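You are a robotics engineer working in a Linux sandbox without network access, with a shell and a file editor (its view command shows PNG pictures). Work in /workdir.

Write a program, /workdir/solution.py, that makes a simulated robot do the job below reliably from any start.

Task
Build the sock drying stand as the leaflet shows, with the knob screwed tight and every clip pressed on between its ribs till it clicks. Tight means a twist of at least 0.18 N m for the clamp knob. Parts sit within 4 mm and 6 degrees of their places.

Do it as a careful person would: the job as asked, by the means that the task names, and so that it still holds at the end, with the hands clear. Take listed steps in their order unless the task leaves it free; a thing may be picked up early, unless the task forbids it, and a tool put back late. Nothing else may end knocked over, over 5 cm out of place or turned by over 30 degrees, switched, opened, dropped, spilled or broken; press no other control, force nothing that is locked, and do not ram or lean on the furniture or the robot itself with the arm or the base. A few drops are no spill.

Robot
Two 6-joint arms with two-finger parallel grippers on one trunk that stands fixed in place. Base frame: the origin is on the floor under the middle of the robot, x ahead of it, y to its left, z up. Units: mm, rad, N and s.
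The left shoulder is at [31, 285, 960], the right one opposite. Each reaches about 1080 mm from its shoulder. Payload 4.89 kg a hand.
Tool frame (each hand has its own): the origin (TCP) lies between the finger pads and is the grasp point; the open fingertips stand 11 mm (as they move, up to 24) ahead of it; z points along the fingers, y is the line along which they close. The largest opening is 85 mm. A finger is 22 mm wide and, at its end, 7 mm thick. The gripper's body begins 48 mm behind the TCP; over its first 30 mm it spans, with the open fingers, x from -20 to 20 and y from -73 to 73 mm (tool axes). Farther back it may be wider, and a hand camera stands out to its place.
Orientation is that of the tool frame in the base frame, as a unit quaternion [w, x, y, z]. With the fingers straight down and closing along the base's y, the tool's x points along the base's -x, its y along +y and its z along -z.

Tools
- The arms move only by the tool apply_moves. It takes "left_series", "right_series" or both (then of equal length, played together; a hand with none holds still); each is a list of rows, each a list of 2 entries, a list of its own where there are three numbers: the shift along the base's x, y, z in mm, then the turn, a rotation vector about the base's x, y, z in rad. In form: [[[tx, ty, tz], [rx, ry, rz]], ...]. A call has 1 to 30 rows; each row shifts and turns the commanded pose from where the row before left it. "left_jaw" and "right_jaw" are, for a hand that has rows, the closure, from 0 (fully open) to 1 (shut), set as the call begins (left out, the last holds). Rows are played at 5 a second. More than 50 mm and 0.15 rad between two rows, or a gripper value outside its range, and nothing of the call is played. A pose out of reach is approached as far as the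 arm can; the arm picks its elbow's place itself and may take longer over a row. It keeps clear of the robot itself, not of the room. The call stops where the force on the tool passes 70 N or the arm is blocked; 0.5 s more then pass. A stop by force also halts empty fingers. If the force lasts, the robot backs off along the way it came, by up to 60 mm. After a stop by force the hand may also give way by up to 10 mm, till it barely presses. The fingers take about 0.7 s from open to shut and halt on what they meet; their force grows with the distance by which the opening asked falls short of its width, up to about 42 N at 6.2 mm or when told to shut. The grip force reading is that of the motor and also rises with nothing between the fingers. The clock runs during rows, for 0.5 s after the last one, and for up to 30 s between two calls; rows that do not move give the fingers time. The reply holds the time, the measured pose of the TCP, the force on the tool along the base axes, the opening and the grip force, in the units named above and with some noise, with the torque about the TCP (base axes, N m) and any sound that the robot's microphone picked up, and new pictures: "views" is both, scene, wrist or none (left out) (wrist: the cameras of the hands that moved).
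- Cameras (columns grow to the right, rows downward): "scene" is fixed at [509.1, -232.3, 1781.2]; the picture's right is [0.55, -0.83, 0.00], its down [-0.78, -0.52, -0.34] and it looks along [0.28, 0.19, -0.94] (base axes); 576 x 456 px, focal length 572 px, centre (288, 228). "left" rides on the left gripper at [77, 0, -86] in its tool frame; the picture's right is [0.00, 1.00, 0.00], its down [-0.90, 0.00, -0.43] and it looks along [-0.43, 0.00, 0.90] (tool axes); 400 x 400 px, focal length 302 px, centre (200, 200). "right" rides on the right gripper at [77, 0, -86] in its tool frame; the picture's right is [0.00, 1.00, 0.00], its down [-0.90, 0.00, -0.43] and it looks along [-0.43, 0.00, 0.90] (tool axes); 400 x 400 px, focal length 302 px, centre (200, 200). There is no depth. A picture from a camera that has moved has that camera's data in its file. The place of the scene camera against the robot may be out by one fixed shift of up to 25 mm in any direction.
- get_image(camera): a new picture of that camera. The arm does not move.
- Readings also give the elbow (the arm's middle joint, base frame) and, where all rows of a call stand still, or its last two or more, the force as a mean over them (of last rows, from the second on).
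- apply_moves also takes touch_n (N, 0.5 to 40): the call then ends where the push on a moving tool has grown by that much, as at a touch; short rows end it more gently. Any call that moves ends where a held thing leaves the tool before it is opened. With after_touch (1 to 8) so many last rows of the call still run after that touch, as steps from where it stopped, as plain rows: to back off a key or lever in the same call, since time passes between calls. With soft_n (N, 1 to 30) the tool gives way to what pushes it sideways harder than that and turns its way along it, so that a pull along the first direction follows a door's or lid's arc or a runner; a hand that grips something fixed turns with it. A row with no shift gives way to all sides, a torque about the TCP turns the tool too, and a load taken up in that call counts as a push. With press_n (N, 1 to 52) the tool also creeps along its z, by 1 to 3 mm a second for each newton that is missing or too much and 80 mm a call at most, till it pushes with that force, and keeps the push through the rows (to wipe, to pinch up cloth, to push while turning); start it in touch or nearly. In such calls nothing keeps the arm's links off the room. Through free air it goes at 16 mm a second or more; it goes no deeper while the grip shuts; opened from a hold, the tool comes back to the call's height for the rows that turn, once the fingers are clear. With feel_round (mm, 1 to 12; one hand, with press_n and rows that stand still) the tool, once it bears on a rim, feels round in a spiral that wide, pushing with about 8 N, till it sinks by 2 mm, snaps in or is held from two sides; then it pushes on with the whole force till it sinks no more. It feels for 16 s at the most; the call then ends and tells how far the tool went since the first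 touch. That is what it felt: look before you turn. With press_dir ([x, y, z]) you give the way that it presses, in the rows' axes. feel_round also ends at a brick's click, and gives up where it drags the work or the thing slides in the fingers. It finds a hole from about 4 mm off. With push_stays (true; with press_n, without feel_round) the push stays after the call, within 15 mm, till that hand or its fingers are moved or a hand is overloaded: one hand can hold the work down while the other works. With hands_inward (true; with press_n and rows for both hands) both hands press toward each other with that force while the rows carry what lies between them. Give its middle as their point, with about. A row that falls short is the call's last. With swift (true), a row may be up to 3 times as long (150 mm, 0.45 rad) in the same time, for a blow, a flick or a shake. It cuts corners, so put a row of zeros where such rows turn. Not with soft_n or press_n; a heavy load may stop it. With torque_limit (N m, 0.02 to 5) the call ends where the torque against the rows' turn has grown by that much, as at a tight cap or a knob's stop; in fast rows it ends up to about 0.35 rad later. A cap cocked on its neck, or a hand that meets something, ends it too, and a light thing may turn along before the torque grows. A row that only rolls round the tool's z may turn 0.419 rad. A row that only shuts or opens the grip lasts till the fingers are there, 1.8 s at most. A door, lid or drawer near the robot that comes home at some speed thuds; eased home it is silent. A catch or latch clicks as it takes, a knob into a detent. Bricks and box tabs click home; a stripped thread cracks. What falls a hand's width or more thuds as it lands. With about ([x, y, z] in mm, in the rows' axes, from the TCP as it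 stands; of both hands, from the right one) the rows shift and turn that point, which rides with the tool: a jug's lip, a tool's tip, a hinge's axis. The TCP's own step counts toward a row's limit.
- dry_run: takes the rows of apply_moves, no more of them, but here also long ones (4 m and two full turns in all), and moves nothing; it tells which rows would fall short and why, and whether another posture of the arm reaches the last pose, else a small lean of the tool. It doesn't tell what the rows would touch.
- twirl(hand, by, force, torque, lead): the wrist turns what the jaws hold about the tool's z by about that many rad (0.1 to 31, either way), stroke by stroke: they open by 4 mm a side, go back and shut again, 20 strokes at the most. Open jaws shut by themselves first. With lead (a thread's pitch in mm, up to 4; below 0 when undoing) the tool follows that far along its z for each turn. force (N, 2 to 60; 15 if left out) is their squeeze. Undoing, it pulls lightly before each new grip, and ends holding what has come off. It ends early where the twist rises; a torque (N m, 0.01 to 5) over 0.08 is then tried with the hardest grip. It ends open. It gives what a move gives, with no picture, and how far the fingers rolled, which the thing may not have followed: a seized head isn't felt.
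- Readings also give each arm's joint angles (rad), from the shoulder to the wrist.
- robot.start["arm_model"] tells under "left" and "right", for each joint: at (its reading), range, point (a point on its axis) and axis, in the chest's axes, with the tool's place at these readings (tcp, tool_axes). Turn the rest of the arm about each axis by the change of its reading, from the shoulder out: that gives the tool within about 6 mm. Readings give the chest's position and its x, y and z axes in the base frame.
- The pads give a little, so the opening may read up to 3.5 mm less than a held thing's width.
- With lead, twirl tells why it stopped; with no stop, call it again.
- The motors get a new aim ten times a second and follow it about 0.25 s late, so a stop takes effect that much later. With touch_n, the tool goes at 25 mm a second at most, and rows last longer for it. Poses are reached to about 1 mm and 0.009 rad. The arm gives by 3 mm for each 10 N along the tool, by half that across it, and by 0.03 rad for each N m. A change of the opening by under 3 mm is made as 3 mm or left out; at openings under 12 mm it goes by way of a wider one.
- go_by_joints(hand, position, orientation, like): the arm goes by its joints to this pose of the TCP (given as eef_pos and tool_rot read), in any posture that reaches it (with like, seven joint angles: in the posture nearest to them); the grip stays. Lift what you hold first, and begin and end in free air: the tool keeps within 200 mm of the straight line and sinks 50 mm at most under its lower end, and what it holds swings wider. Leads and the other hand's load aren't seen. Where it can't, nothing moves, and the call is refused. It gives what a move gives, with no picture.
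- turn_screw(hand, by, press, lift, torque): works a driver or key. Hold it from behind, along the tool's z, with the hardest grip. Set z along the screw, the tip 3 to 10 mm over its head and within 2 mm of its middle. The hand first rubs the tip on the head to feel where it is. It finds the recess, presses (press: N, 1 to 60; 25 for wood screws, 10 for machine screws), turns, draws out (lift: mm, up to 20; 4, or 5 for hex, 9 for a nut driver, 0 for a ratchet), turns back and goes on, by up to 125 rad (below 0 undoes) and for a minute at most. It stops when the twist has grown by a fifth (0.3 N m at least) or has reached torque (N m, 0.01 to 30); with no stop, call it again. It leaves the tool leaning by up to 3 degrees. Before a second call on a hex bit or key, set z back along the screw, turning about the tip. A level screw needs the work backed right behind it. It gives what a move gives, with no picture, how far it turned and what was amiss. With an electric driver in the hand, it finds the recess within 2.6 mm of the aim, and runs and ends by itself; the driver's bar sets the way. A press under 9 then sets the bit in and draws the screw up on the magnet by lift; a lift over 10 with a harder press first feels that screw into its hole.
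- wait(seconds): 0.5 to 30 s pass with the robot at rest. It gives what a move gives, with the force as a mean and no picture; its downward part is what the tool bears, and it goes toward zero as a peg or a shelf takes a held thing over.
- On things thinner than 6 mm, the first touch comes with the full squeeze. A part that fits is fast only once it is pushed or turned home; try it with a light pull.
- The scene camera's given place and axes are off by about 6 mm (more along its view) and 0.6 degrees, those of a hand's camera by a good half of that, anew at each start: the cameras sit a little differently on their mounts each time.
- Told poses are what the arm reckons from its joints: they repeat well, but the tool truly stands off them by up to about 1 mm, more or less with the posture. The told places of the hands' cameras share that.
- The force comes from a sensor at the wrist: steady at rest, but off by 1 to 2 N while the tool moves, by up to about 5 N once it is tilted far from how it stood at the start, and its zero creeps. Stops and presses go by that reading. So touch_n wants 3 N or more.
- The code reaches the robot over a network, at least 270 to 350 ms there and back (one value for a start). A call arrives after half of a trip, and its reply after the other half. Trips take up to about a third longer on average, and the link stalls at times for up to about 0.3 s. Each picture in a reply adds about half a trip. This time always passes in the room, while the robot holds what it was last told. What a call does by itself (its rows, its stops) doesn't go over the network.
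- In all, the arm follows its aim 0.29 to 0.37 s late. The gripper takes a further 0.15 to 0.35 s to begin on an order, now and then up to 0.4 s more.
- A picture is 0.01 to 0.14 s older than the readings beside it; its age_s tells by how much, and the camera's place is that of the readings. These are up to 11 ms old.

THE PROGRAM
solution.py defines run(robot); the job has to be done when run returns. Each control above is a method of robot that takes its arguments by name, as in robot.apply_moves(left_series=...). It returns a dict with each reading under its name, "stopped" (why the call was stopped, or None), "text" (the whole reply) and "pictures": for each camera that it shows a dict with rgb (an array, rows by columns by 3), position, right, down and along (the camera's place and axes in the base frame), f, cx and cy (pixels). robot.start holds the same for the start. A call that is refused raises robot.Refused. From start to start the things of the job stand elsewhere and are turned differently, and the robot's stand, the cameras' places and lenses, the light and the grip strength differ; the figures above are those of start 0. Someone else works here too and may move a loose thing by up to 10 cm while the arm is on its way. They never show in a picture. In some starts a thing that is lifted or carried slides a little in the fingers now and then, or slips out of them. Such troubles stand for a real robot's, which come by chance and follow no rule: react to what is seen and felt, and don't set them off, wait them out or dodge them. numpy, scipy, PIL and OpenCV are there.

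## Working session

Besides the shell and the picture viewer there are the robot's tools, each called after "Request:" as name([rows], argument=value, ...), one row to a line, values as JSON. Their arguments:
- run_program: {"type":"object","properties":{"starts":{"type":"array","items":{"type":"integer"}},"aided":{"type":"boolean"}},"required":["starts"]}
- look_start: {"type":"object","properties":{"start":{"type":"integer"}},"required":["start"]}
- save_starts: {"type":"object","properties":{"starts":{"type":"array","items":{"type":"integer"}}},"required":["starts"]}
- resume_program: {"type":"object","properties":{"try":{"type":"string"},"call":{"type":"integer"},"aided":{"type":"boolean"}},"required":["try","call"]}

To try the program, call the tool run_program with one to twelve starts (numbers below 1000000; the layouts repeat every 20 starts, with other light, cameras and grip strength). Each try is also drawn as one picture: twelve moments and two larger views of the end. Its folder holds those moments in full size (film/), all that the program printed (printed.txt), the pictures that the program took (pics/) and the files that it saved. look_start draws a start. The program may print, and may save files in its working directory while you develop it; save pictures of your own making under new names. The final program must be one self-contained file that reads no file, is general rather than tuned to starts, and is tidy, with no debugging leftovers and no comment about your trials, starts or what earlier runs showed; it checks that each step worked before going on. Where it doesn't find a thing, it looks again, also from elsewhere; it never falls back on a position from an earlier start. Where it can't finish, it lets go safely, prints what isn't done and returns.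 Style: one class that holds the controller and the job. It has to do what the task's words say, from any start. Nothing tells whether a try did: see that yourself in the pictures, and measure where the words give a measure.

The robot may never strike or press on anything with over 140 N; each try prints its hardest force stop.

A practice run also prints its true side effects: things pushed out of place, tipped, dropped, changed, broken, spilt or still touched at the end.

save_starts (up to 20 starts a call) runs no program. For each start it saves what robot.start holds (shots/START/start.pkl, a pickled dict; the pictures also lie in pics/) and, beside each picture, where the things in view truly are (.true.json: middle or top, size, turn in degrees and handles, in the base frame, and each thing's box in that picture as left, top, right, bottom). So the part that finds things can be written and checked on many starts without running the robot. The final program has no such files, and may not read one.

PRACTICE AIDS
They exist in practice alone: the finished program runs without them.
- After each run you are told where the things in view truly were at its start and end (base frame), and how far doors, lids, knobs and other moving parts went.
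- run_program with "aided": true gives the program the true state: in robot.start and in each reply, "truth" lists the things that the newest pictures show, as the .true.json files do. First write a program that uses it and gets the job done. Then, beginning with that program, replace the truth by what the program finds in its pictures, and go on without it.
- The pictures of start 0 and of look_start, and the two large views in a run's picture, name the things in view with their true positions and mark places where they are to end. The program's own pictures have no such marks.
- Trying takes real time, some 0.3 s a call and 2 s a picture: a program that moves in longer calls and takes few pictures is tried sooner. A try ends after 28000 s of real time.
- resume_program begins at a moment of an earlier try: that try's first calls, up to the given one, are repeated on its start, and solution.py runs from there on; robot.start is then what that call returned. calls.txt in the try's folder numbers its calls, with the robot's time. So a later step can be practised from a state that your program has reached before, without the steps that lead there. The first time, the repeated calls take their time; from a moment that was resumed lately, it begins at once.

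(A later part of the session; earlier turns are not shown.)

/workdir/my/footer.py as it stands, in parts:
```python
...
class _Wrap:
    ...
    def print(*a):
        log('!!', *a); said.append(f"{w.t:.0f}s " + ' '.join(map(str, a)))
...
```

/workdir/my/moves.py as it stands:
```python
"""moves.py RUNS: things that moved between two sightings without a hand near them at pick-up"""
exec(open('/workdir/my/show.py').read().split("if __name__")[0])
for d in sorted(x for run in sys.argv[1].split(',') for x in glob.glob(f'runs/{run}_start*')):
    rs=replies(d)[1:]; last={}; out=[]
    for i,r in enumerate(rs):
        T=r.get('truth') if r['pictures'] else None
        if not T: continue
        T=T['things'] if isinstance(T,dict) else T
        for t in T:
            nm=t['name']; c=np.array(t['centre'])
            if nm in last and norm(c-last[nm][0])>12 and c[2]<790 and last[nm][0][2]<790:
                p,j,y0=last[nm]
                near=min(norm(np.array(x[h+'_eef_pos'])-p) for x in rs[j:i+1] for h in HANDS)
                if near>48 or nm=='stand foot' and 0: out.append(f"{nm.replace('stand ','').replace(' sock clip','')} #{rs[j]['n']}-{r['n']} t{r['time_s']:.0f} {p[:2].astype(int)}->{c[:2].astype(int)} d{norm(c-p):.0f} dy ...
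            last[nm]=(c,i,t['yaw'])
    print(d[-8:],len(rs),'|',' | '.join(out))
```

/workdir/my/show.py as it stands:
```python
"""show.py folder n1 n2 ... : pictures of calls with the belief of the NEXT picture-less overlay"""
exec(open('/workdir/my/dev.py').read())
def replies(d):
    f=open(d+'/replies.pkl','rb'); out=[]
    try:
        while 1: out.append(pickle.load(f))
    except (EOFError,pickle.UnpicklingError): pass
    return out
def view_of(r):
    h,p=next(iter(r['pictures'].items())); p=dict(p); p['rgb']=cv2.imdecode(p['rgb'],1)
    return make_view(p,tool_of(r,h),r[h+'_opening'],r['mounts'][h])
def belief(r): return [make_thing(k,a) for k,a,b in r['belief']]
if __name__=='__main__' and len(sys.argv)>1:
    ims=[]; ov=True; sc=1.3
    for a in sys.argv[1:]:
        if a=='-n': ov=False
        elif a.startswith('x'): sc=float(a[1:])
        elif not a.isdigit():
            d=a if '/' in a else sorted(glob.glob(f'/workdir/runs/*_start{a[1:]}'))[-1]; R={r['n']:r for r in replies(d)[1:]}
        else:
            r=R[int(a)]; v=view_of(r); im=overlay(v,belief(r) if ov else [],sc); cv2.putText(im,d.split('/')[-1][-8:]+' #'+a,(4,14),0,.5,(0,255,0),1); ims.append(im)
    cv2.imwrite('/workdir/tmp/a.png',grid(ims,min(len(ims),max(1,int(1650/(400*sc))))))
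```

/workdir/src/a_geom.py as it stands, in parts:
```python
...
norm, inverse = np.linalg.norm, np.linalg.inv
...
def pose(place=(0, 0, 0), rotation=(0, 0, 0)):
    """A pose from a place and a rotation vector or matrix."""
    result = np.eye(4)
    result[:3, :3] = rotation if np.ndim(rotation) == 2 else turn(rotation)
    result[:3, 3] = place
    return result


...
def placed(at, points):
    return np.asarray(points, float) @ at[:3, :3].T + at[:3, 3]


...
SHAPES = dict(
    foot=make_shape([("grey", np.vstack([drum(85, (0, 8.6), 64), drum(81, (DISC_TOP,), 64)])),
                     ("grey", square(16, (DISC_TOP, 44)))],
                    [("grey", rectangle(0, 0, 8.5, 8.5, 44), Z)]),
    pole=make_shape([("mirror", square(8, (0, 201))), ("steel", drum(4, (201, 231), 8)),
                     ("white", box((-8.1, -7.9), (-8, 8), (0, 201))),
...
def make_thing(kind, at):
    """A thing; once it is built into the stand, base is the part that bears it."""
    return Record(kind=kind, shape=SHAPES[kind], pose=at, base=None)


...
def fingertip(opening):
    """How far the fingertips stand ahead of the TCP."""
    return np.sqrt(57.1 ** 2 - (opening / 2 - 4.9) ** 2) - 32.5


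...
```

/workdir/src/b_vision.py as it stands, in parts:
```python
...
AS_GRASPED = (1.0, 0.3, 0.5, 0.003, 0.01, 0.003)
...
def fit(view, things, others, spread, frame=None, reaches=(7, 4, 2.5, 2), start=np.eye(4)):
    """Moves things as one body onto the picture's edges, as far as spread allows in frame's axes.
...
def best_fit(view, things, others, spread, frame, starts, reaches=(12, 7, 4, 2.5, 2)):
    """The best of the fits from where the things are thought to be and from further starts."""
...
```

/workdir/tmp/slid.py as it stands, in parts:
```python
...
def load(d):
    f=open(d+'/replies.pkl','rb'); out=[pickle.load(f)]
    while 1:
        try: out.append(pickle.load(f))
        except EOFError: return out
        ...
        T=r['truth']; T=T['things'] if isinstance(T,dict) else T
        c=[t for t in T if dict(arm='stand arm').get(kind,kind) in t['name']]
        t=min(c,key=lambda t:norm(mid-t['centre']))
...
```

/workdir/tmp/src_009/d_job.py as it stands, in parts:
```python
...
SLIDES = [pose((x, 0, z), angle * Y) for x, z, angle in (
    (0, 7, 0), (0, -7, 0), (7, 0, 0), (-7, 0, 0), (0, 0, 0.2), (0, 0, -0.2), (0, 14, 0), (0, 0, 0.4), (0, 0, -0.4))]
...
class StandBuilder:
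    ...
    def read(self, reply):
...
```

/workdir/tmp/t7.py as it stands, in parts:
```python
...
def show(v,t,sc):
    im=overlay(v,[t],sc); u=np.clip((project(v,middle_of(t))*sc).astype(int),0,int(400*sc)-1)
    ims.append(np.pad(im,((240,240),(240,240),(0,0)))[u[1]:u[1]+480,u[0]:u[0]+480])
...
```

```bash
cd /workdir
python3 - <<'E'
s=open('my/moves.py').read()
s=s.replace("for t in T:\n            nm=t['name']; c","seen={}\n        for t in T:\n            seen[t['name']]=seen.get(t['name'],0)+1; nm=t['name']+str(seen[t['name']])\n            if sum(x['name']==t['name'] for x in T) not in (1,4) or ('arm' == t['name'][-3:] or 'clip' in t['name']) and sum(x['name']==t['name'] for x in T)!=4: continue\n            c")
s=s.replace("print(d[-8:],len(rs),'|',' | '.join(out))","print(d[-8:],len(rs),'|',' | '.join(out)[:450])")
open('my/moves.py','w').write(s)
E
python3 my/moves.py 009 | head -c 4000
```

```text
start100 329 | foot1 #8-9 t30 [884 -57]->[ 933 -104] d68 dyaw2 near121 | arm4 #136-140 t538 [998 355]->[968 342] d33 dyaw40 near60
start101 127 | 
start104 286 | arm4 #245-249 t1039 [1103  346]->[1196  371] d96 dyaw-8 near61
start108 139 | 
start110 465 | 
start111 296 | 
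start113 127 | foot1 #8-9 t32 [821  80]->[836 137] d59 dyaw1 near121 | arm4 #89-93 t316 [944 342]->[903 363] d46 dyaw73 near61 | arm4 #94-98 t334 [903 363]->[867 363] d36 dyaw13 near58
start115 159 | 
start116 300 | blue3 #165-169 t566 [ 764 -320]->[ 760 -350] d35 dyaw8 near123
start117 270 | 
start118 293 | square pole1 #284-285 t888 [ 657 -248]->[ 667 -211] d39 dyaw5 near132 | arm2 #284-285 t888 [ 759 -188]->[ 772 -155] d36 dyaw1 near163 | blue2 #284-285 t888 [ 733 -321]->[ 728 -283] d39 dyaw-19 near80 | blue3 #284-285 t888 [ 750 -196]->[ 763 -163] d36 dyaw1 near155 | square pole1 #288-291 t897 [ 667 -216]->[ 667 -199] d19 dyaw-4 near161
start119 209 | arm hub1 #158-166 t692 [857 -80]->[876  -6] d76 dyaw35 near223 | blue1 #158-166 t692 [ 940 -120]->[ 969 -115] d29 dyaw26 near292 | square pole1 #179-183 t755 [ 868 -100]->[ 852 -120] d26 dyaw-15 near59
```

```bash
cd /workdir; for d in runs/009_start*; do awk -v d=${d: -3} '/^take /{tk=$3; n=0} /^    #/{prev=$0; if(tk!=""&&/: 1.0\}/&&n==0){t0=substr($2,2); n=1}} /slipped/{split(prev,a," "); match(prev,/p\[[^]]*\]/); p=substr(prev,RSTART,RLENGTH); match(prev,/stopped in row [0-9]+/); printf "%s %s dt%.1f %s %s %s %s; ", d, a[1], substr(a[2],2)-t0, a[5], substr(prev,RSTART+11,RLENGTH-11), tk, p; print ""}' $d/log.txt; done | tr -d ' ' | head -c 2500; grep -c "^take" runs/009_start*/log.txt | sed 's/.*start//; s/.log.txt//' | tr '\n' ' '; python3 - <<'E'
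exec(open('/workdir/my/show.py').read().split("if __name__")[0])
r=replies('runs/009_start100'); print(r[236]['stopped']); print([l for l in r[237]['text'].split('\n') if not l.startswith(('left','chest'))])
E
```

```text
100#318dt1.8n24row5yellow@[764.0,p[763.8,-431.9,838.8];
101#116dt89.0n22row20pole@[763.0,p[677.8,317.9,871.9];
104#196dt2.0n20row4arm@[820.0,p[828.2,428.2,875.6];
104#225dt4.3n30row16arm@[941.0,p[784.0,214.9,892.9];
110#132dt6.1n28row27arm@[932.0,p[761.5,199.5,896.9];
116#169dt2.9n19row9blue@[797.0,p[740.8,-205.5,1071.1];
117#117dt5.1n26row20pole@[689.0,p[731.0,114.3,970.7];
118#292dt68.6n18row6yellow@[719.0,p[727.2,-322.9,862.6];
119#88dt6.1n29row25pole@[668.0,p[699.9,72.3,972.8];
119#124dt5.6n25row23pole@[669.0,p[720.7,10.6,933.3];
119#129dt2.1n13row6pole@[757.0,p[767.7,143.1,846.3];
119#142dt1.9n25row4pole@[669.0,p[671.1,244.1,862.5];
100:27 101:9 104:17 108:8 110:28 111:18 113:9 115:8 116:26 117:17 118:18 119:14 stopped in row 18 (right hand): the force on the tool changed by as much as was asked; the commanded pose now lies on the row's line, as far along as the tool got
['time_s: 878.8', 'right_eef_pos: [712.3, -128.8, 983.3]', 'right_tool_rot: [0.001, 0.788, 0.616, -0.005]', 'right_contact_force: [-1.6, -3.6, 12.8]', 'right_mean force: [-1.44, -3.03, 10.42]', 'right_wrist_torque: [0.18, 0.13, 0.07]', 'right_opening: 21.2', 'right_grasp_force: 39.9', 'right_joint angles: [0.232, 0.555, 0.0, 1.26, 1.806, 1.576, 2.047]', 'right_elbow: [276.1, -361.1, 1320.9]', "right joints allow a turn about the tool's z of: [0.873, -5.061]"]
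```

```bash
cd /workdir
cat > my/heldscore.py <<'E'
exec(open('/workdir/my/show.py').read().split("if __name__")[0])
import multiprocessing
C=[c for c in pickle.load(open('tmp/held.pkl','rb')) if (c['start'],c['r']['n']) not in (('117',181),('117',189),('116',200))]
def mid(k,at): return placed(at,SHAPES[k].middle if k!='arm' else (62,0,-1.5))
TR=[pose((x,0,z)) for x,z in ((0,6),(5,4),(-5,4),(7,0),(-7,0))]
def work(c):
    v=view_of(c['r']); part=make_thing(c['kind'],c['pose']); tool=c['tool']; op=[c['r'][k] for k in c['r'] if k.endswith('opening')][0]
    pads=tool@pose((fingertip(op)-8)*Z); others=[v.gripper]+[make_thing(k,a) for k,a in c['others']]
    R=dict(none=Record(motion=np.eye(4),share=1,weakest=1,count=1),firm=fit(v,[part],others,AS_GRASPED,pads),
      stiff=fit(v,[part],others,(.5,.3,.3,.003,.005,.003),pads,(4,2.5,2)),
      slid=best_fit(v,[part],others,(5,.3,5,.003,.15,.003),pads,SLIDES),
      slid2=best_fit(v,[part],others,(2,.3,2,.003,.02,.003),pads,TR))
    out={}
    for k,r in R.items():
        at=r.motion@c['pose']
        out[k]=((c['t']['centre']-mid(c['kind'],at))@tool[:3,:3],c['t']['tilt']-np.degrees(np.arccos(np.clip(at[2,2],-1,1))),r.share,r.weakest,norm(mid(c['kind'],at)-mid(c['kind'],c['pose'])),r.count)
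    return out
with multiprocessing.Pool(2) as p: O=p.map(work,C)
pickle.dump((C,O),open('tmp/heldO.pkl','wb'))
E
OMP_NUM_THREADS=1 python3 my/heldscore.py; cat > tmp/hs.py <<'E'
import pickle,numpy as np
C,O=pickle.load(open('tmp/heldO.pkl','rb'))
ok=lambda o:o[2]>.6 and o[3]>.3
def old(o): return 'firm' if ok(o['firm']) and o['firm'][4]<1.2 else 'slid' if ok(o['slid']) else 'none'
def new(m,a,b):
    def f(o):
        k=b if o[b][2]>o[a][2]+m else a
        return k if ok(o[k]) else 'none'
    return f
V=dict(none=lambda o:'none',firm=lambda o:'firm',old=old,fs1=new(.1,'firm','slid'),fs2=new(.1,'firm','slid2'),ss2=new(.1,'stiff','slid2'),ss2b=new(.2,'stiff','slid2'),s2=lambda o:'slid2' if ok(o['slid2']) else 'none')
for kinds in (['pole'],['hub','knob'],['arm'],['blue','yellow']):
    print(kinds)
    for n,f in V.items():
        E=np.array([[*o[f(o)][0],o[f(o)][1]] for c,o in zip(C,O) if c['kind'] in kinds])
        print(f'  {n:5s} rms',np.sqrt((E**2).mean(0)).round(1),'>3mm',(np.hypot(E[:,0],E[:,2])>3).sum(),'>2.5deg',(abs(E[:,3])>2.5).sum())
for c,o in zip(C,O):
    if np.hypot(*o['none'][0][[0,2]])>3.5 or abs(o['none'][1])>2.5: print(c['kind'],c['start'],c['r']['n'],*[f"{k}:{o[k][0][[0,2]].round().astype(int)}{o[k][1]:.0f}d s{o[k][2]:.2f}" for k in ('none','stiff','firm','slid2')])
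E
python3 tmp/hs.py | head -c 4500
```

```text
['pole']
  none  rms [1.1 0.6 1.5 0.8] >3mm 3 >2.5deg 1
  firm  rms [0.8 0.5 1.4 0.9] >3mm 3 >2.5deg 1
  old   rms [1.1 0.5 1.9 0.7] >3mm 6 >2.5deg 0
  fs1   rms [0.8 0.5 1.9 0.8] >3mm 7 >2.5deg 0
  fs2   rms [0.8 0.5 1.2 0.6] >3mm 1 >2.5deg 0
  ss2   rms [0.8 0.5 1.3 0.6] >3mm 1 >2.5deg 0
  ss2b  rms [0.8 0.5 1.3 0.6] >3mm 1 >2.5deg 0
  s2    rms [0.8 0.5 1.7 0.7] >3mm 1 >2.5deg 0
['hub', 'knob']
  none  rms [1.1 0.6 1.9 0.6] >3mm 2 >2.5deg 0
  firm  rms [1.2 1.  1.3 0.6] >3mm 1 >2.5deg 0
  old   rms [1.3 1.  0.7 0.5] >3mm 0 >2.5deg 0
  fs1   rms [1.2 1.  0.7 0.5] >3mm 0 >2.5deg 0
  fs2   rms [1.2 1.  0.6 0.5] >3mm 0 >2.5deg 0
  ss2   rms [1.2 1.  0.6 0.5] >3mm 0 >2.5deg 0
  ss2b  rms [1.2 1.  0.6 0.5] >3mm 0 >2.5deg 0
  s2    rms [1.3 1.  0.7 0.5] >3mm 0 >2.5deg 0
['arm']
  none  rms [1.2 0.5 0.9 0.8] >3mm 3 >2.5deg 1
  firm  rms [1.2 0.9 0.9 0.8] >3mm 3 >2.5deg 1
  old   rms [1.2 0.9 1.6 0.9] >3mm 5 >2.5deg 1
  fs1   rms [1.1 0.9 0.9 0.8] >3mm 2 >2.5deg 1
  fs2   rms [1.1 0.9 0.9 0.8] >3mm 2 >2.5deg 1
  ss2   rms [0.9 0.9 1.  0.8] >3mm 0 >2.5deg 1
  ss2b  rms [0.9 0.9 1.1 0.8] >3mm 0 >2.5deg 1
  s2    rms [1.1 0.9 1.1 0.7] >3mm 2 >2.5deg 1
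['blue', 'yellow']
  none  rms [1.5 0.7 1.  0.8] >3mm 7 >2.5deg 2
  firm  rms [1.4 1.  0.8 0.8] >3mm 3 >2.5deg 1
  old   rms [2.  1.  1.8 1.9] >3mm 10 >2.5deg 3
  fs1   rms [1.5 1.1 0.6 0.8] >3mm 3 >2.5deg 1
  fs2   rms [1.5 1.1 0.6 0.8] >3mm 3 >2.5deg 1
  ss2   rms [1.6 1.  0.8 0.8] >3mm 4 >2.5deg 1
  ss2b  rms [1.6 1.  0.8 0.8] >3mm 4 >2.5deg 1
  s2    rms [1.7 1.  1.1 0.9] >3mm 6 >2.5deg 1
hub 100 12 none:[1 6]1d s1.00 stiff:[1 6]1d s0.09 firm:[1 0]0d s0.81 slid2:[ 2 -1]0d s0.94
arm 100 107 none:[ 5 -2]-0d s1.00 stiff:[ 4 -2]-0d s0.62 firm:[ 4 -2]-0d s0.67 slid2:[ 1 -2]-0d s0.90
yellow 100 323 none:[0 0]3d s1.00 stiff:[0 0]2d s0.75 firm:[0 0]2d s0.75 slid2:[ 0 -1]2d s0.76
pole 104 167 none:[1 6]1d s1.00 stiff:[0 6]1d s0.86 firm:[0 6]1d s0.85 slid2:[0 7]1d s0.84
hub 110 97 none:[1 6]2d s1.00 stiff:[2 5]2d s0.06 firm:[2 5]2d s0.07 slid2:[ 1 -1]1d s0.97
arm 110 122 none:[0 2]5d s1.00 stiff:[0 2]5d s0.81 firm:[-2  2]4d s0.84 slid2:[-3  2]4d s0.86
arm 110 144 none:[-3 -2]1d s1.00 stiff:[-3 -2]1d s0.53 firm:[ 0 -2]0d s0.88 slid2:[ 0 -1]0d s0.89
yellow 110 372 none:[-3 -1]0d s1.00 stiff:[-3 -1]0d s0.19 firm:[-1 -1]0d s0.78 slid2:[-2 -1]0d s0.79
pole 116 19 none:[3 3]-1d s1.00 stiff:[3 3]-1d s0.12 firm:[0 3]-0d s0.68 slid2:[0 1]-0d s0.85
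blue 116 235 none:[1 0]4d s1.00 stiff:[1 0]4d s0.28 firm:[0 0]4d s0.43 slid2:[ 0 -1]3d s0.44
yellow 116 259 none:[-3  5]-0d s1.00 stiff:[-4  4]-0d s0.61 firm:[-4  3]-1d s0.68 slid2:[-3  0]-0d s0.87
pole 119 135 none:[ 2 -7]-5d s1.00 stiff:[ 2 -7]-5d s0.55 firm:[ 2 -6]-5d s0.51 slid2:[ 2 -2]-2d s0.86
```

```bash
cd /workdir; grep -B2 "fell short" runs/009_start116/log.txt | cut -c1-200; grep -A3 "fell short" runs/009_start116/log.txt | tail -2 | cut -c1-160; for d in runs/009_start*; do awk '/^take .* foot/{n=3} n>0&&/^    #/{n--; match($0,/ o[0-9.]+/); printf "%s",substr($0,RSTART,RLENGTH)}' $d/log.txt; echo -n ' |'; done; echo; python3 - <<'E'
exec(open('/workdir/my/show.py').read().split("if __name__")[0])
for s,n in ((100,None),(116,None),(118,260),(111,None)):
    R=[r for r in replies(f'runs/009_start{s}')[1:] if r['pictures'] and (n is None or r['n']<n)]
    T=R[-1]['truth']; T=T['things'] if isinstance(T,dict) else T
    out=[]
    for c in T:
        if 'clip' in c['name'] and 940<c['centre'][2]<952:
            def loc(t):
                a=np.radians(t['yaw']); u=np.array([np.cos(a),np.sin(a),0]); v=np.array([-u[1],u[0],0]); w=np.array(c['centre'])-t['centre']
                return w@u+62-(52 if 'blue' in c['name'] else 108), w@v
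            out.append(c['name'][0]+'%.1f'%min((loc(t) for t in T if 'stand arm' in t['name']),key=lambda x:np.hypot(*x))[0])
    print(s,out)
E
```

```text
carry_out plan(yellow@[706.0, -399.0, 748.0] up[-1.0, -0.0, -0.0] right w21 dir[0.43, -0.75, -0.5] cost5.3 seat@[749.0, 75.0, 922.0])
    #289 t955.5 cpu0.2 r n23 {'views': 'wrist', 'right_jaw': 0.54} p[621.0, -261.0, 837.4] F[-1.2, -2.8, -0.6] Tz0.3 o39.1 g0.0  right hand out of reach, approached as far as the arm can: row 21 (row 
!! Setback: the hand fell short.
    #290 t957.3 cpu0.1 r n3 {'views': 'wrist', 'right_jaw': 0.54} p[617.9, -245.0, 830.3] F[-1.6, -2.7, -0.7] Tz0.34 o39.1 g0.1  right joints allow a turn about
  refit yellow@[707.0, -401.0, 748.0] -> fit(n121 s0.95 w0.85) err[0.1, -3.1, 0.0] yaw32/-49.0 tilt90/90
 o50.0 o32.4 o32.0 | o50.0 o32.5 o31.9 o50.4 o32.5 o31.9 o50.4 o31.9 o31.9 o50.0 o31.9 o31.9 | o50.4 o32.4 o32.0 | o49.9 o32.0 o32.0 | o50.5 o31.9 o35.6 o50.5 o32.5 o33.5 | o50.1 o32.0 o32.0 | o49.9 o31.9 o31.9 o49.6 o31.9 o31.9 | o50.0 o32.6 o31.8 | o50.2 o31.9 o31.9 | o49.6 o32.4 o32.0 o50.4 o33.2 o32.0 | o50.0 o31.9 o31.9 | o50.5 o31.9 o31.9 |
100 ['b0.8', 'b0.8', 'b-0.2', 'b0.6', 'y-0.1', 'y0.1', 'y0.9', 'y0.1']
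116 ['b0.8', 'b0.5', 'b-0.2', 'b-0.4', 'y1.3', 'y0.1', 'y0.6', 'y0.1']
118 ['b-0.2', 'b0.8', 'b-0.2', 'b0.8', 'y-0.1', 'y0.9']
111 ['b-0.2', 'b0.8']
```

```bash
cd /workdir && wc -l src/*.py my/*.py && cat build.sh && sed -n 1,300p src/d_job.py
```

```text
   206 src/a_geom.py
   395 src/b_vision.py
   320 src/c_plan.py
   784 src/d_job.py
    57 my/base.py
    21 my/cases.py
    44 my/dev.py
    27 my/e1.py
    74 my/e2.py
    25 my/e3.py
    88 my/e4.py
    24 my/e5.py
    90 my/footer.py
    26 my/held.py
    19 my/heldscore.py
    14 my/ins.py
    23 my/lg.py
   176 my/mock.py
    11 my/mont.py
    19 my/moves.py
    25 my/rect.py
    36 my/score.py
    22 my/show.py
     4 my/sub.py
  2530 total
#!/bin/sh
# usage: build.sh [dev]
cd /workdir; cat src/[a-d]_*.py > tmp/clean.py
if [ "$1" = dev ]; then cat tmp/clean.py my/footer.py > solution.py; else cp tmp/clean.py solution.py; fi
python3 -m py_compile solution.py && wc -l solution.py


# ---------------------------------------------------------------------------- the job

FINGERS_DOWN = tool_axes(-Z, Y)
MOST_STEPS, MOST_SETBACKS = 120, 30
TIGHT = 0.26               # the twist (N m) that the knob is given, with a margin over the 0.18 asked for
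NUDGES = [pose(8 * way) for way in drum(1, (0,), 6)]
SLIDES = [pose((x, 0, z), angle * Y) for x, z, angle in (
    (0, 7, 0), (0, -7, 0), (7, 0, 0), (-7, 0, 0), (0, 0, 0.2), (0, 0, -0.2), (0, 14, 0), (0, 0, 0.4), (0, 0, -0.4))]


def by_cost(options):
    return sorted(options, key=lambda option: option[0])


def matches(result):
    return result.share > 0.6 and result.weakest > 0.3


def station(arm, kind, at, grasp, things):
    """The poses in free air from which the open hand (back) and the laden one (above) reach a part's place."""
    tool = at @ grasp.pose
    back = way_out(arm, tool, -tool[:3, 2], 48, things + [make_thing(kind, at)], grasp.width + SLACK)
    for direction in () if back is None else (Z, -tool[:3, 2]):
        above = way_out(arm, tool, direction, 24, things, grasp.width, (kind, inverse(grasp.pose)))
        if above is not None:
            return Record(back=back, above=above)
    return None


def seat_station(arm, kind, at, grasp, things):
    """The same for a seat, which the part enters straight from above."""
    tool, where = at @ grasp.pose, SEATS[kind]
    over = shifted(tool, where.rise * Z)
    above = shifted(over, -where.aside * unit(tool[:3, 0] * (1, 1, 0)))
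    joints = solve(arm, straight(tool, over, 15) + [above], SPARE)
    if np.isnan(joints).any() or clearance(body(arm, joints, grasp.width), things).min() < 1:
        return None
    back = way_out(arm, tool, -tool[:3, 2], 48, things + [make_thing(kind, at)], grasp.width + SLACK)
    return None if back is None else Record(back=back, above=above)


class StandBuilder:
    """The controller and the job.  A step that fails raises RuntimeError, and the next one starts afresh."""

    def __init__(self, robot):
        self.robot = robot
        self.arms = [make_arm(robot.start, hand) for hand in HANDS]
        self.things, self.lost = [], []
        self.area = self.site = self.busy = None
        self.tight = self.inspected = False
        self.setbacks, self.screwed = 0, 0.0
        self.random = np.random.default_rng(0)
        self.read(robot.start)

    # ------------------------------------------------------------------------ what is known

    def read(self, reply):
        self.reply = reply
        for arm in self.arms:
            w, *xyz = reply[f"{arm.name}_tool_rot"]
            arm.tool = pose(reply[f"{arm.name}_eef_pos"], Rotation.from_quat([*xyz, w]).as_matrix())
            arm.joints = np.delete(reply[f"{arm.name}_joint angles"], 2)
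            arm.opening = reply[f"{arm.name}_opening"]
            if arm.part:
                arm.part.pose = arm.tool @ inverse(arm.grasp.pose)

    def other(self, arm):
        return without(self.arms, arm)[0]

    def spheres(self, arm):
        return body(arm, arm.joints, arm.opening)[0]

    def of_kind(self, *kinds):
        return [thing for thing in self.things if thing.kind in kinds]

    def loose(self, *kinds):
        return [thing for thing in self.of_kind(*kinds or SEATS) if not thing.base]

    def built(self, *kinds):
        return [thing for kind in kinds for thing in self.of_kind(kind) if thing.base]

    def borne_by(self, base):
        """A part with all that it bears."""
        return [base] + [part for thing in self.things if thing.base is base for part in self.borne_by(thing)]

    def displace(self, base, motion):
        for thing in self.borne_by(base):
            thing.pose = motion @ thing.pose

    def lose(self, *things):
        self.things = without(self.things, *things)
        self.lost = without(self.lost, *things) + list(things)

    def doubt(self, point, radius):
        self.lose(*[part for part in self.loose() if distance_to(part, [point])[0] < radius])

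    def whim(self):
        """A random cost that grows with the setbacks, so that what has failed is tried another way."""
        return self.random.random() * min(self.setbacks, 4) * 0.5

    # ------------------------------------------------------------------------ moving

    def move(self, arm, tools=(), opening=None, still=1, look=False, **options):
        """Takes a hand through poses, one a row.  Gives its camera's view at the end, if asked to look."""
        tools = [arm.tool, *tools]
        tools = tools[1:] + tools[-1:] * still
        if opening is not None:
            options[f"{arm.name}_jaw"] = float(np.clip(1 - opening / 85, 0, 1))
        while tools:
            batch, tools = tools[:MOST_ROWS], tools[MOST_ROWS:]
            options[f"{arm.name}_series"] = [[(end - start)[:3, 3].tolist(), turn_between(start, end).round(6).tolist()]
                                             for start, end in zip([arm.tool, *batch], batch)]
            self.read(self.robot.apply_moves(views="wrist" if look and not tools else "none", **options))
            arm.clicked |= any(sound in self.reply["text"] for sound in ("snap", "click"))
            if arm.part and (arm.opening < arm.grasp.width - 5 or "left the tool" in (self.reply["stopped"] or "")):
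                part, arm.part = arm.part, None
                self.lose(part)
                raise RuntimeError(f"the {part.kind} slipped out of the hand")
            if self.reply["stopped"]:
                if not options.keys() & {"touch_n", "torque_limit", "press_n"}:
                    raise RuntimeError(self.reply["stopped"])
                break
        return make_view(self.reply["pictures"][arm.name], arm.tool, arm.opening, arm.mount) if look else None

    def feel_along(self, arm, *tools, step=5.0):
        """Goes slowly by straight ways till a touch.  Gives how far short of the last pose it stopped."""
        way = [at for start, end in zip([arm.tool, *tools], tools) for at in straight(start, end, step)]
        self.move(arm, way, touch_n=4.5)
        return norm((arm.tool - tools[-1])[:3, 3])

    def travel(self, arm, tool, opening=None, lead=None, look=True):
        """Goes through free air to a pose, first straight to lead if that is given."""
        start, end = arm.joints if lead is None else solve(arm, lead), solve(arm, tool)
        load = arm.part and (arm.part.kind, inverse(arm.grasp.pose))
        way = not np.isnan([start, end]).any() and route(
            arm, start, end, without(self.things, arm.part), self.spheres(self.other(arm)),
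            arm.opening if opening is None else (arm.opening, opening), load)
        if not way:
            raise RuntimeError("there is no free way for the hand")
        view = self.move(arm, ([] if lead is None else straight(arm.tool, lead, 25)) + way, opening, 2 * look, look)
        if look and rows_needed([arm.tool, tool])[0] > 0.3:
            raise RuntimeError("the hand fell short")
        return view

    def back_off(self, arm):
        """Takes a hand into free air: up if it holds a part, else back along its fingers."""
        load = arm.part and (arm.part.kind, inverse(arm.grasp.pose))
        things, other = without(self.things, arm.part), self.spheres(self.other(arm))
        here = body(arm, arm.joints, arm.opening, load)
        if clearance(here, things, other, CRUISE)[0] < FREE / 2:
            ways = (Z, -arm.tool[:3, 2])[::1 if load else -1]
            ends = [way_out(arm, arm.tool, way, 24, things, arm.opening, load, other, 0) for way in ways]
            self.feel_along(arm, next((end for end in ends if end is not None), shifted(arm.tool, 60 * ways[0])))

    def park(self, arm):
        rest_pose = pose((520, -450 * arm.mirror[1], 1050), FINGERS_DOWN)
        if norm((arm.tool - rest_pose)[:3, 3]) > 30:
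            self.travel(arm, rest_pose, look=False)

    def use(self, arm):
        self.park(self.other(arm))
        self.busy = arm

    # ------------------------------------------------------------------------ looking

    def survey(self):
        """Looks over the table with both hands, finds where their cameras truly sit, and finds the things."""
        views = []
        for arm, stops in zip(self.arms, ((120, 320, 520), (-70, -260, -450))):
            own = [self.travel(arm, pose((768, y, 1076), turn(0.11 * Y) @ FINGERS_DOWN), 85) for y in stops]
            errors = [error for error, share in map(mount_error, own) if share > 0.6]
            arm.mount = np.median(errors, 0) if errors else arm.mount
            for view in own:
                view.eye += view.gripper.pose[:3, :3] @ arm.mount
            views += own
        self.things = list(filter(None, [find_leaflet(views)]))
        for kind, count in COUNTS.items():
            found = find(views, kind, self.things, count)
            self.things += found
            if kind != "batten":
                self.lost += [make_thing(kind, pose((850, 0, TABLE))) for _ in range(count - len(found))]
        corners = np.vstack([placed(thing.pose, thing.shape.corners) for thing in self.of_kind(*COUNTS)] + [[800, 0, 0]])
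        self.area = corners[:, :2].min(0), corners[:, :2].max(0)
        self.lose(*self.of_kind("foot"))    # its socket's heading shows only from nearer by

    def look_at(self, point, distance):
        """A view of a point by whichever open hand gets to point at it most easily."""
        options = []
        for arm, tilt, further in itertools.product(self.arms, (0, 0.3, 0.6, 0.9), (0, 80, 160)):
            lean = turn(tilt * unit(np.cross(point - arm.base, Z)))
            place = point + (distance + further) * lean[:, 2]
            tools = [pose(place, lean @ turn(k * QUARTER / 2 * Z) @ FINGERS_DOWN) for k in range(8)]
            for tool, joints in zip(tools, solve(arm, tools, SPARE)):
                if not np.isnan(joints[0]):
                    cost = (3 * tilt + further / 40 + (arm is not self.busy) + apart(point, arm.base) / 300
                            + np.abs(joints - arm.joints).max() / 2 + 2 * self.whim())
                    options.append((cost, arm, tool, joints))
        for _, arm, tool, joints in by_cost(options):
            if clearance(body(arm, joints, 85), self.things, None, CRUISE)[0] > FREE:
                self.use(arm)
                return self.travel(arm, tool, 85)
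        return None

    def search(self):
        """Finds a lost thing: where it was last, and then over the whole table."""
        wanted = min(self.lost, key=lambda thing: list(COUNTS).index(thing.kind))
        last, distance = middle_of(wanted), 130 if wanted.kind == "foot" else 210
        sweep = [np.array([x, y, TABLE]) for x in (700, 950) for y in range(-500, 700, 220)]
        stops = [(np.append(last[:2], TABLE + 12), distance)]
        stops += [(point, 280) for point in sorted(sweep, key=lambda point: apart(point, last))]
        closer_looks = 4
        while stops:
            point, far = stops.pop(0)
            view = self.look_at(point, far)
            for thing in sorted(self.lost, key=lambda thing: thing is not wanted) if view else ():
                for found in find([view], thing.kind, self.things, 1, point):
                    if apart(middle_of(found), point) < 80 and (far == distance or thing.kind != "foot"):
                        self.restore(thing, found.pose)
                    elif thing is wanted and closer_looks:
                        closer_looks -= 1
                        stops.insert(0, (middle_of(found), distance))
            if len(without(self.lost, wanted)) == len(self.lost):
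                return
        self.setbacks += MOST_SETBACKS // 3
        raise RuntimeError(f"the {wanted.kind} is nowhere to be seen")

    def restore(self, thing, at):
        if thing.kind == "foot":    # it looks alike in four turns, and what it bears goes with it
            at = at @ pose(rotation=round((heading_of(thing.pose) - heading_of(at)) / QUARTER) * QUARTER * Z)
        self.displace(thing, at @ inverse(thing.pose))
        self.lost = without(self.lost, thing)
        self.things.append(thing)

    def refit(self, view, thing, spread, frame=None, starts=(), hiding=()):
        """Fits a thing, with all that it bears, to a view, and moves it there if it matches."""
        group = self.borne_by(thing)
        result = best_fit(view, group, [view.gripper, *hiding, *without(self.things, *group)], spread, frame, starts)
        if matches(result):
            self.displace(thing, result.motion)
        return result

    def see_lying(self, view, part):
        """Makes sure that a part lies where it is thought to, and learns just where."""
        if not matches(self.refit(view, part, ON_TABLE, starts=NUDGES)):
            self.lose(part)
            raise RuntimeError(f"the {part.kind} is not where it was")

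    def see_held(self, view, arm):
        """Learns how a part sits between the fingers."""
        part, pads = arm.part, arm.tool @ pose((fingertip(arm.opening) - 8) * Z)
        others = [view.gripper, *without(self.things, part)]
        result = fit(view, [part], others, AS_GRASPED, pads)
        if not matches(result) or norm(placed(result.motion, middle_of(part)) - middle_of(part)) > 1.2:
            result = best_fit(view, [part], others, SLID, pads, SLIDES)
        if matches(result):
            part.pose = result.motion @ part.pose
            arm.grasp.pose = inverse(part.pose) @ arm.tool
        return matches(result)

    def see_stand(self, view):
        """Learns how the stand's parts lean and turn in their play.  Tells whether it is there at all."""
        built = self.built(*PLAY)
        if not built:
            return self.refit(view, self.of_kind("foot")[0], (3, 3, 1e-3, 1e-3, 1e-3, 0.02)).share > 0.35
        shares = []
        for part in built:
            height, play = PLAY[part.kind]
            if self.tight and part.kind != "pole":
                play = (*play[:3], 1e-3, 1e-3, play[5])
            shares.append(self.refit(view, part, play, part.pose @ pose(height * Z)).share)
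        return max(shares) > 0.5

    def shows_seated(self, view, part):
        """Whether a view shows a part in its seat, or at least nothing else where it would show."""
        others = [view.gripper, *without(self.things, part)]
        result = fit(view, [part], others, (1, 1, 1, 0.01, 0.02, 0.4 if part.kind == "knob" else 0.02), part.pose)
        return result.share > 0.55 or result.count < 20

    # ------------------------------------------------------------------------ planning

    def picks(self, part, at, arms=None):
        """The (cost, arm, grasp, joints) of a part's grasps that are in reach."""
        support = support_under(placed(at, part.shape.middle), without(self.things, part))
        options = list(grasps(part.kind, at, TABLE + (SUPPORTS[support.kind] if support else 0)))
        return [(grasp.cost + 0.7 * (arm is not self.busy) + 0.15 * np.abs(joints - arm.joints).max()
                 + 4 * ramp(joints[2], 0.45, 0.1) + self.whim(), arm, grasp, joints)
                for arm in arms or self.arms if options
                for grasp, joints in zip(options, solve(arm, [at @ grasp.pose for grasp in options], STRETCHED))
                if not np.isnan(joints[0])]

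    def free_seats(self, kind):
        """The seats that a kind has yet to fill; those that balance the stand cost less."""
        centre = self.of_kind("foot")[0].pose[:3, 3]
        taken = [part.pose[:3, 3] for part in self.built(kind)]
        seats = [Record(base=base, place=place, pose=seat_pose(kind, base, place))
                 for base in self.of_kind(SEATS[kind].base) for place in SEATS[kind].poses]
        for option in seats:
            offset = option.pose[:3, 3] - centre
```

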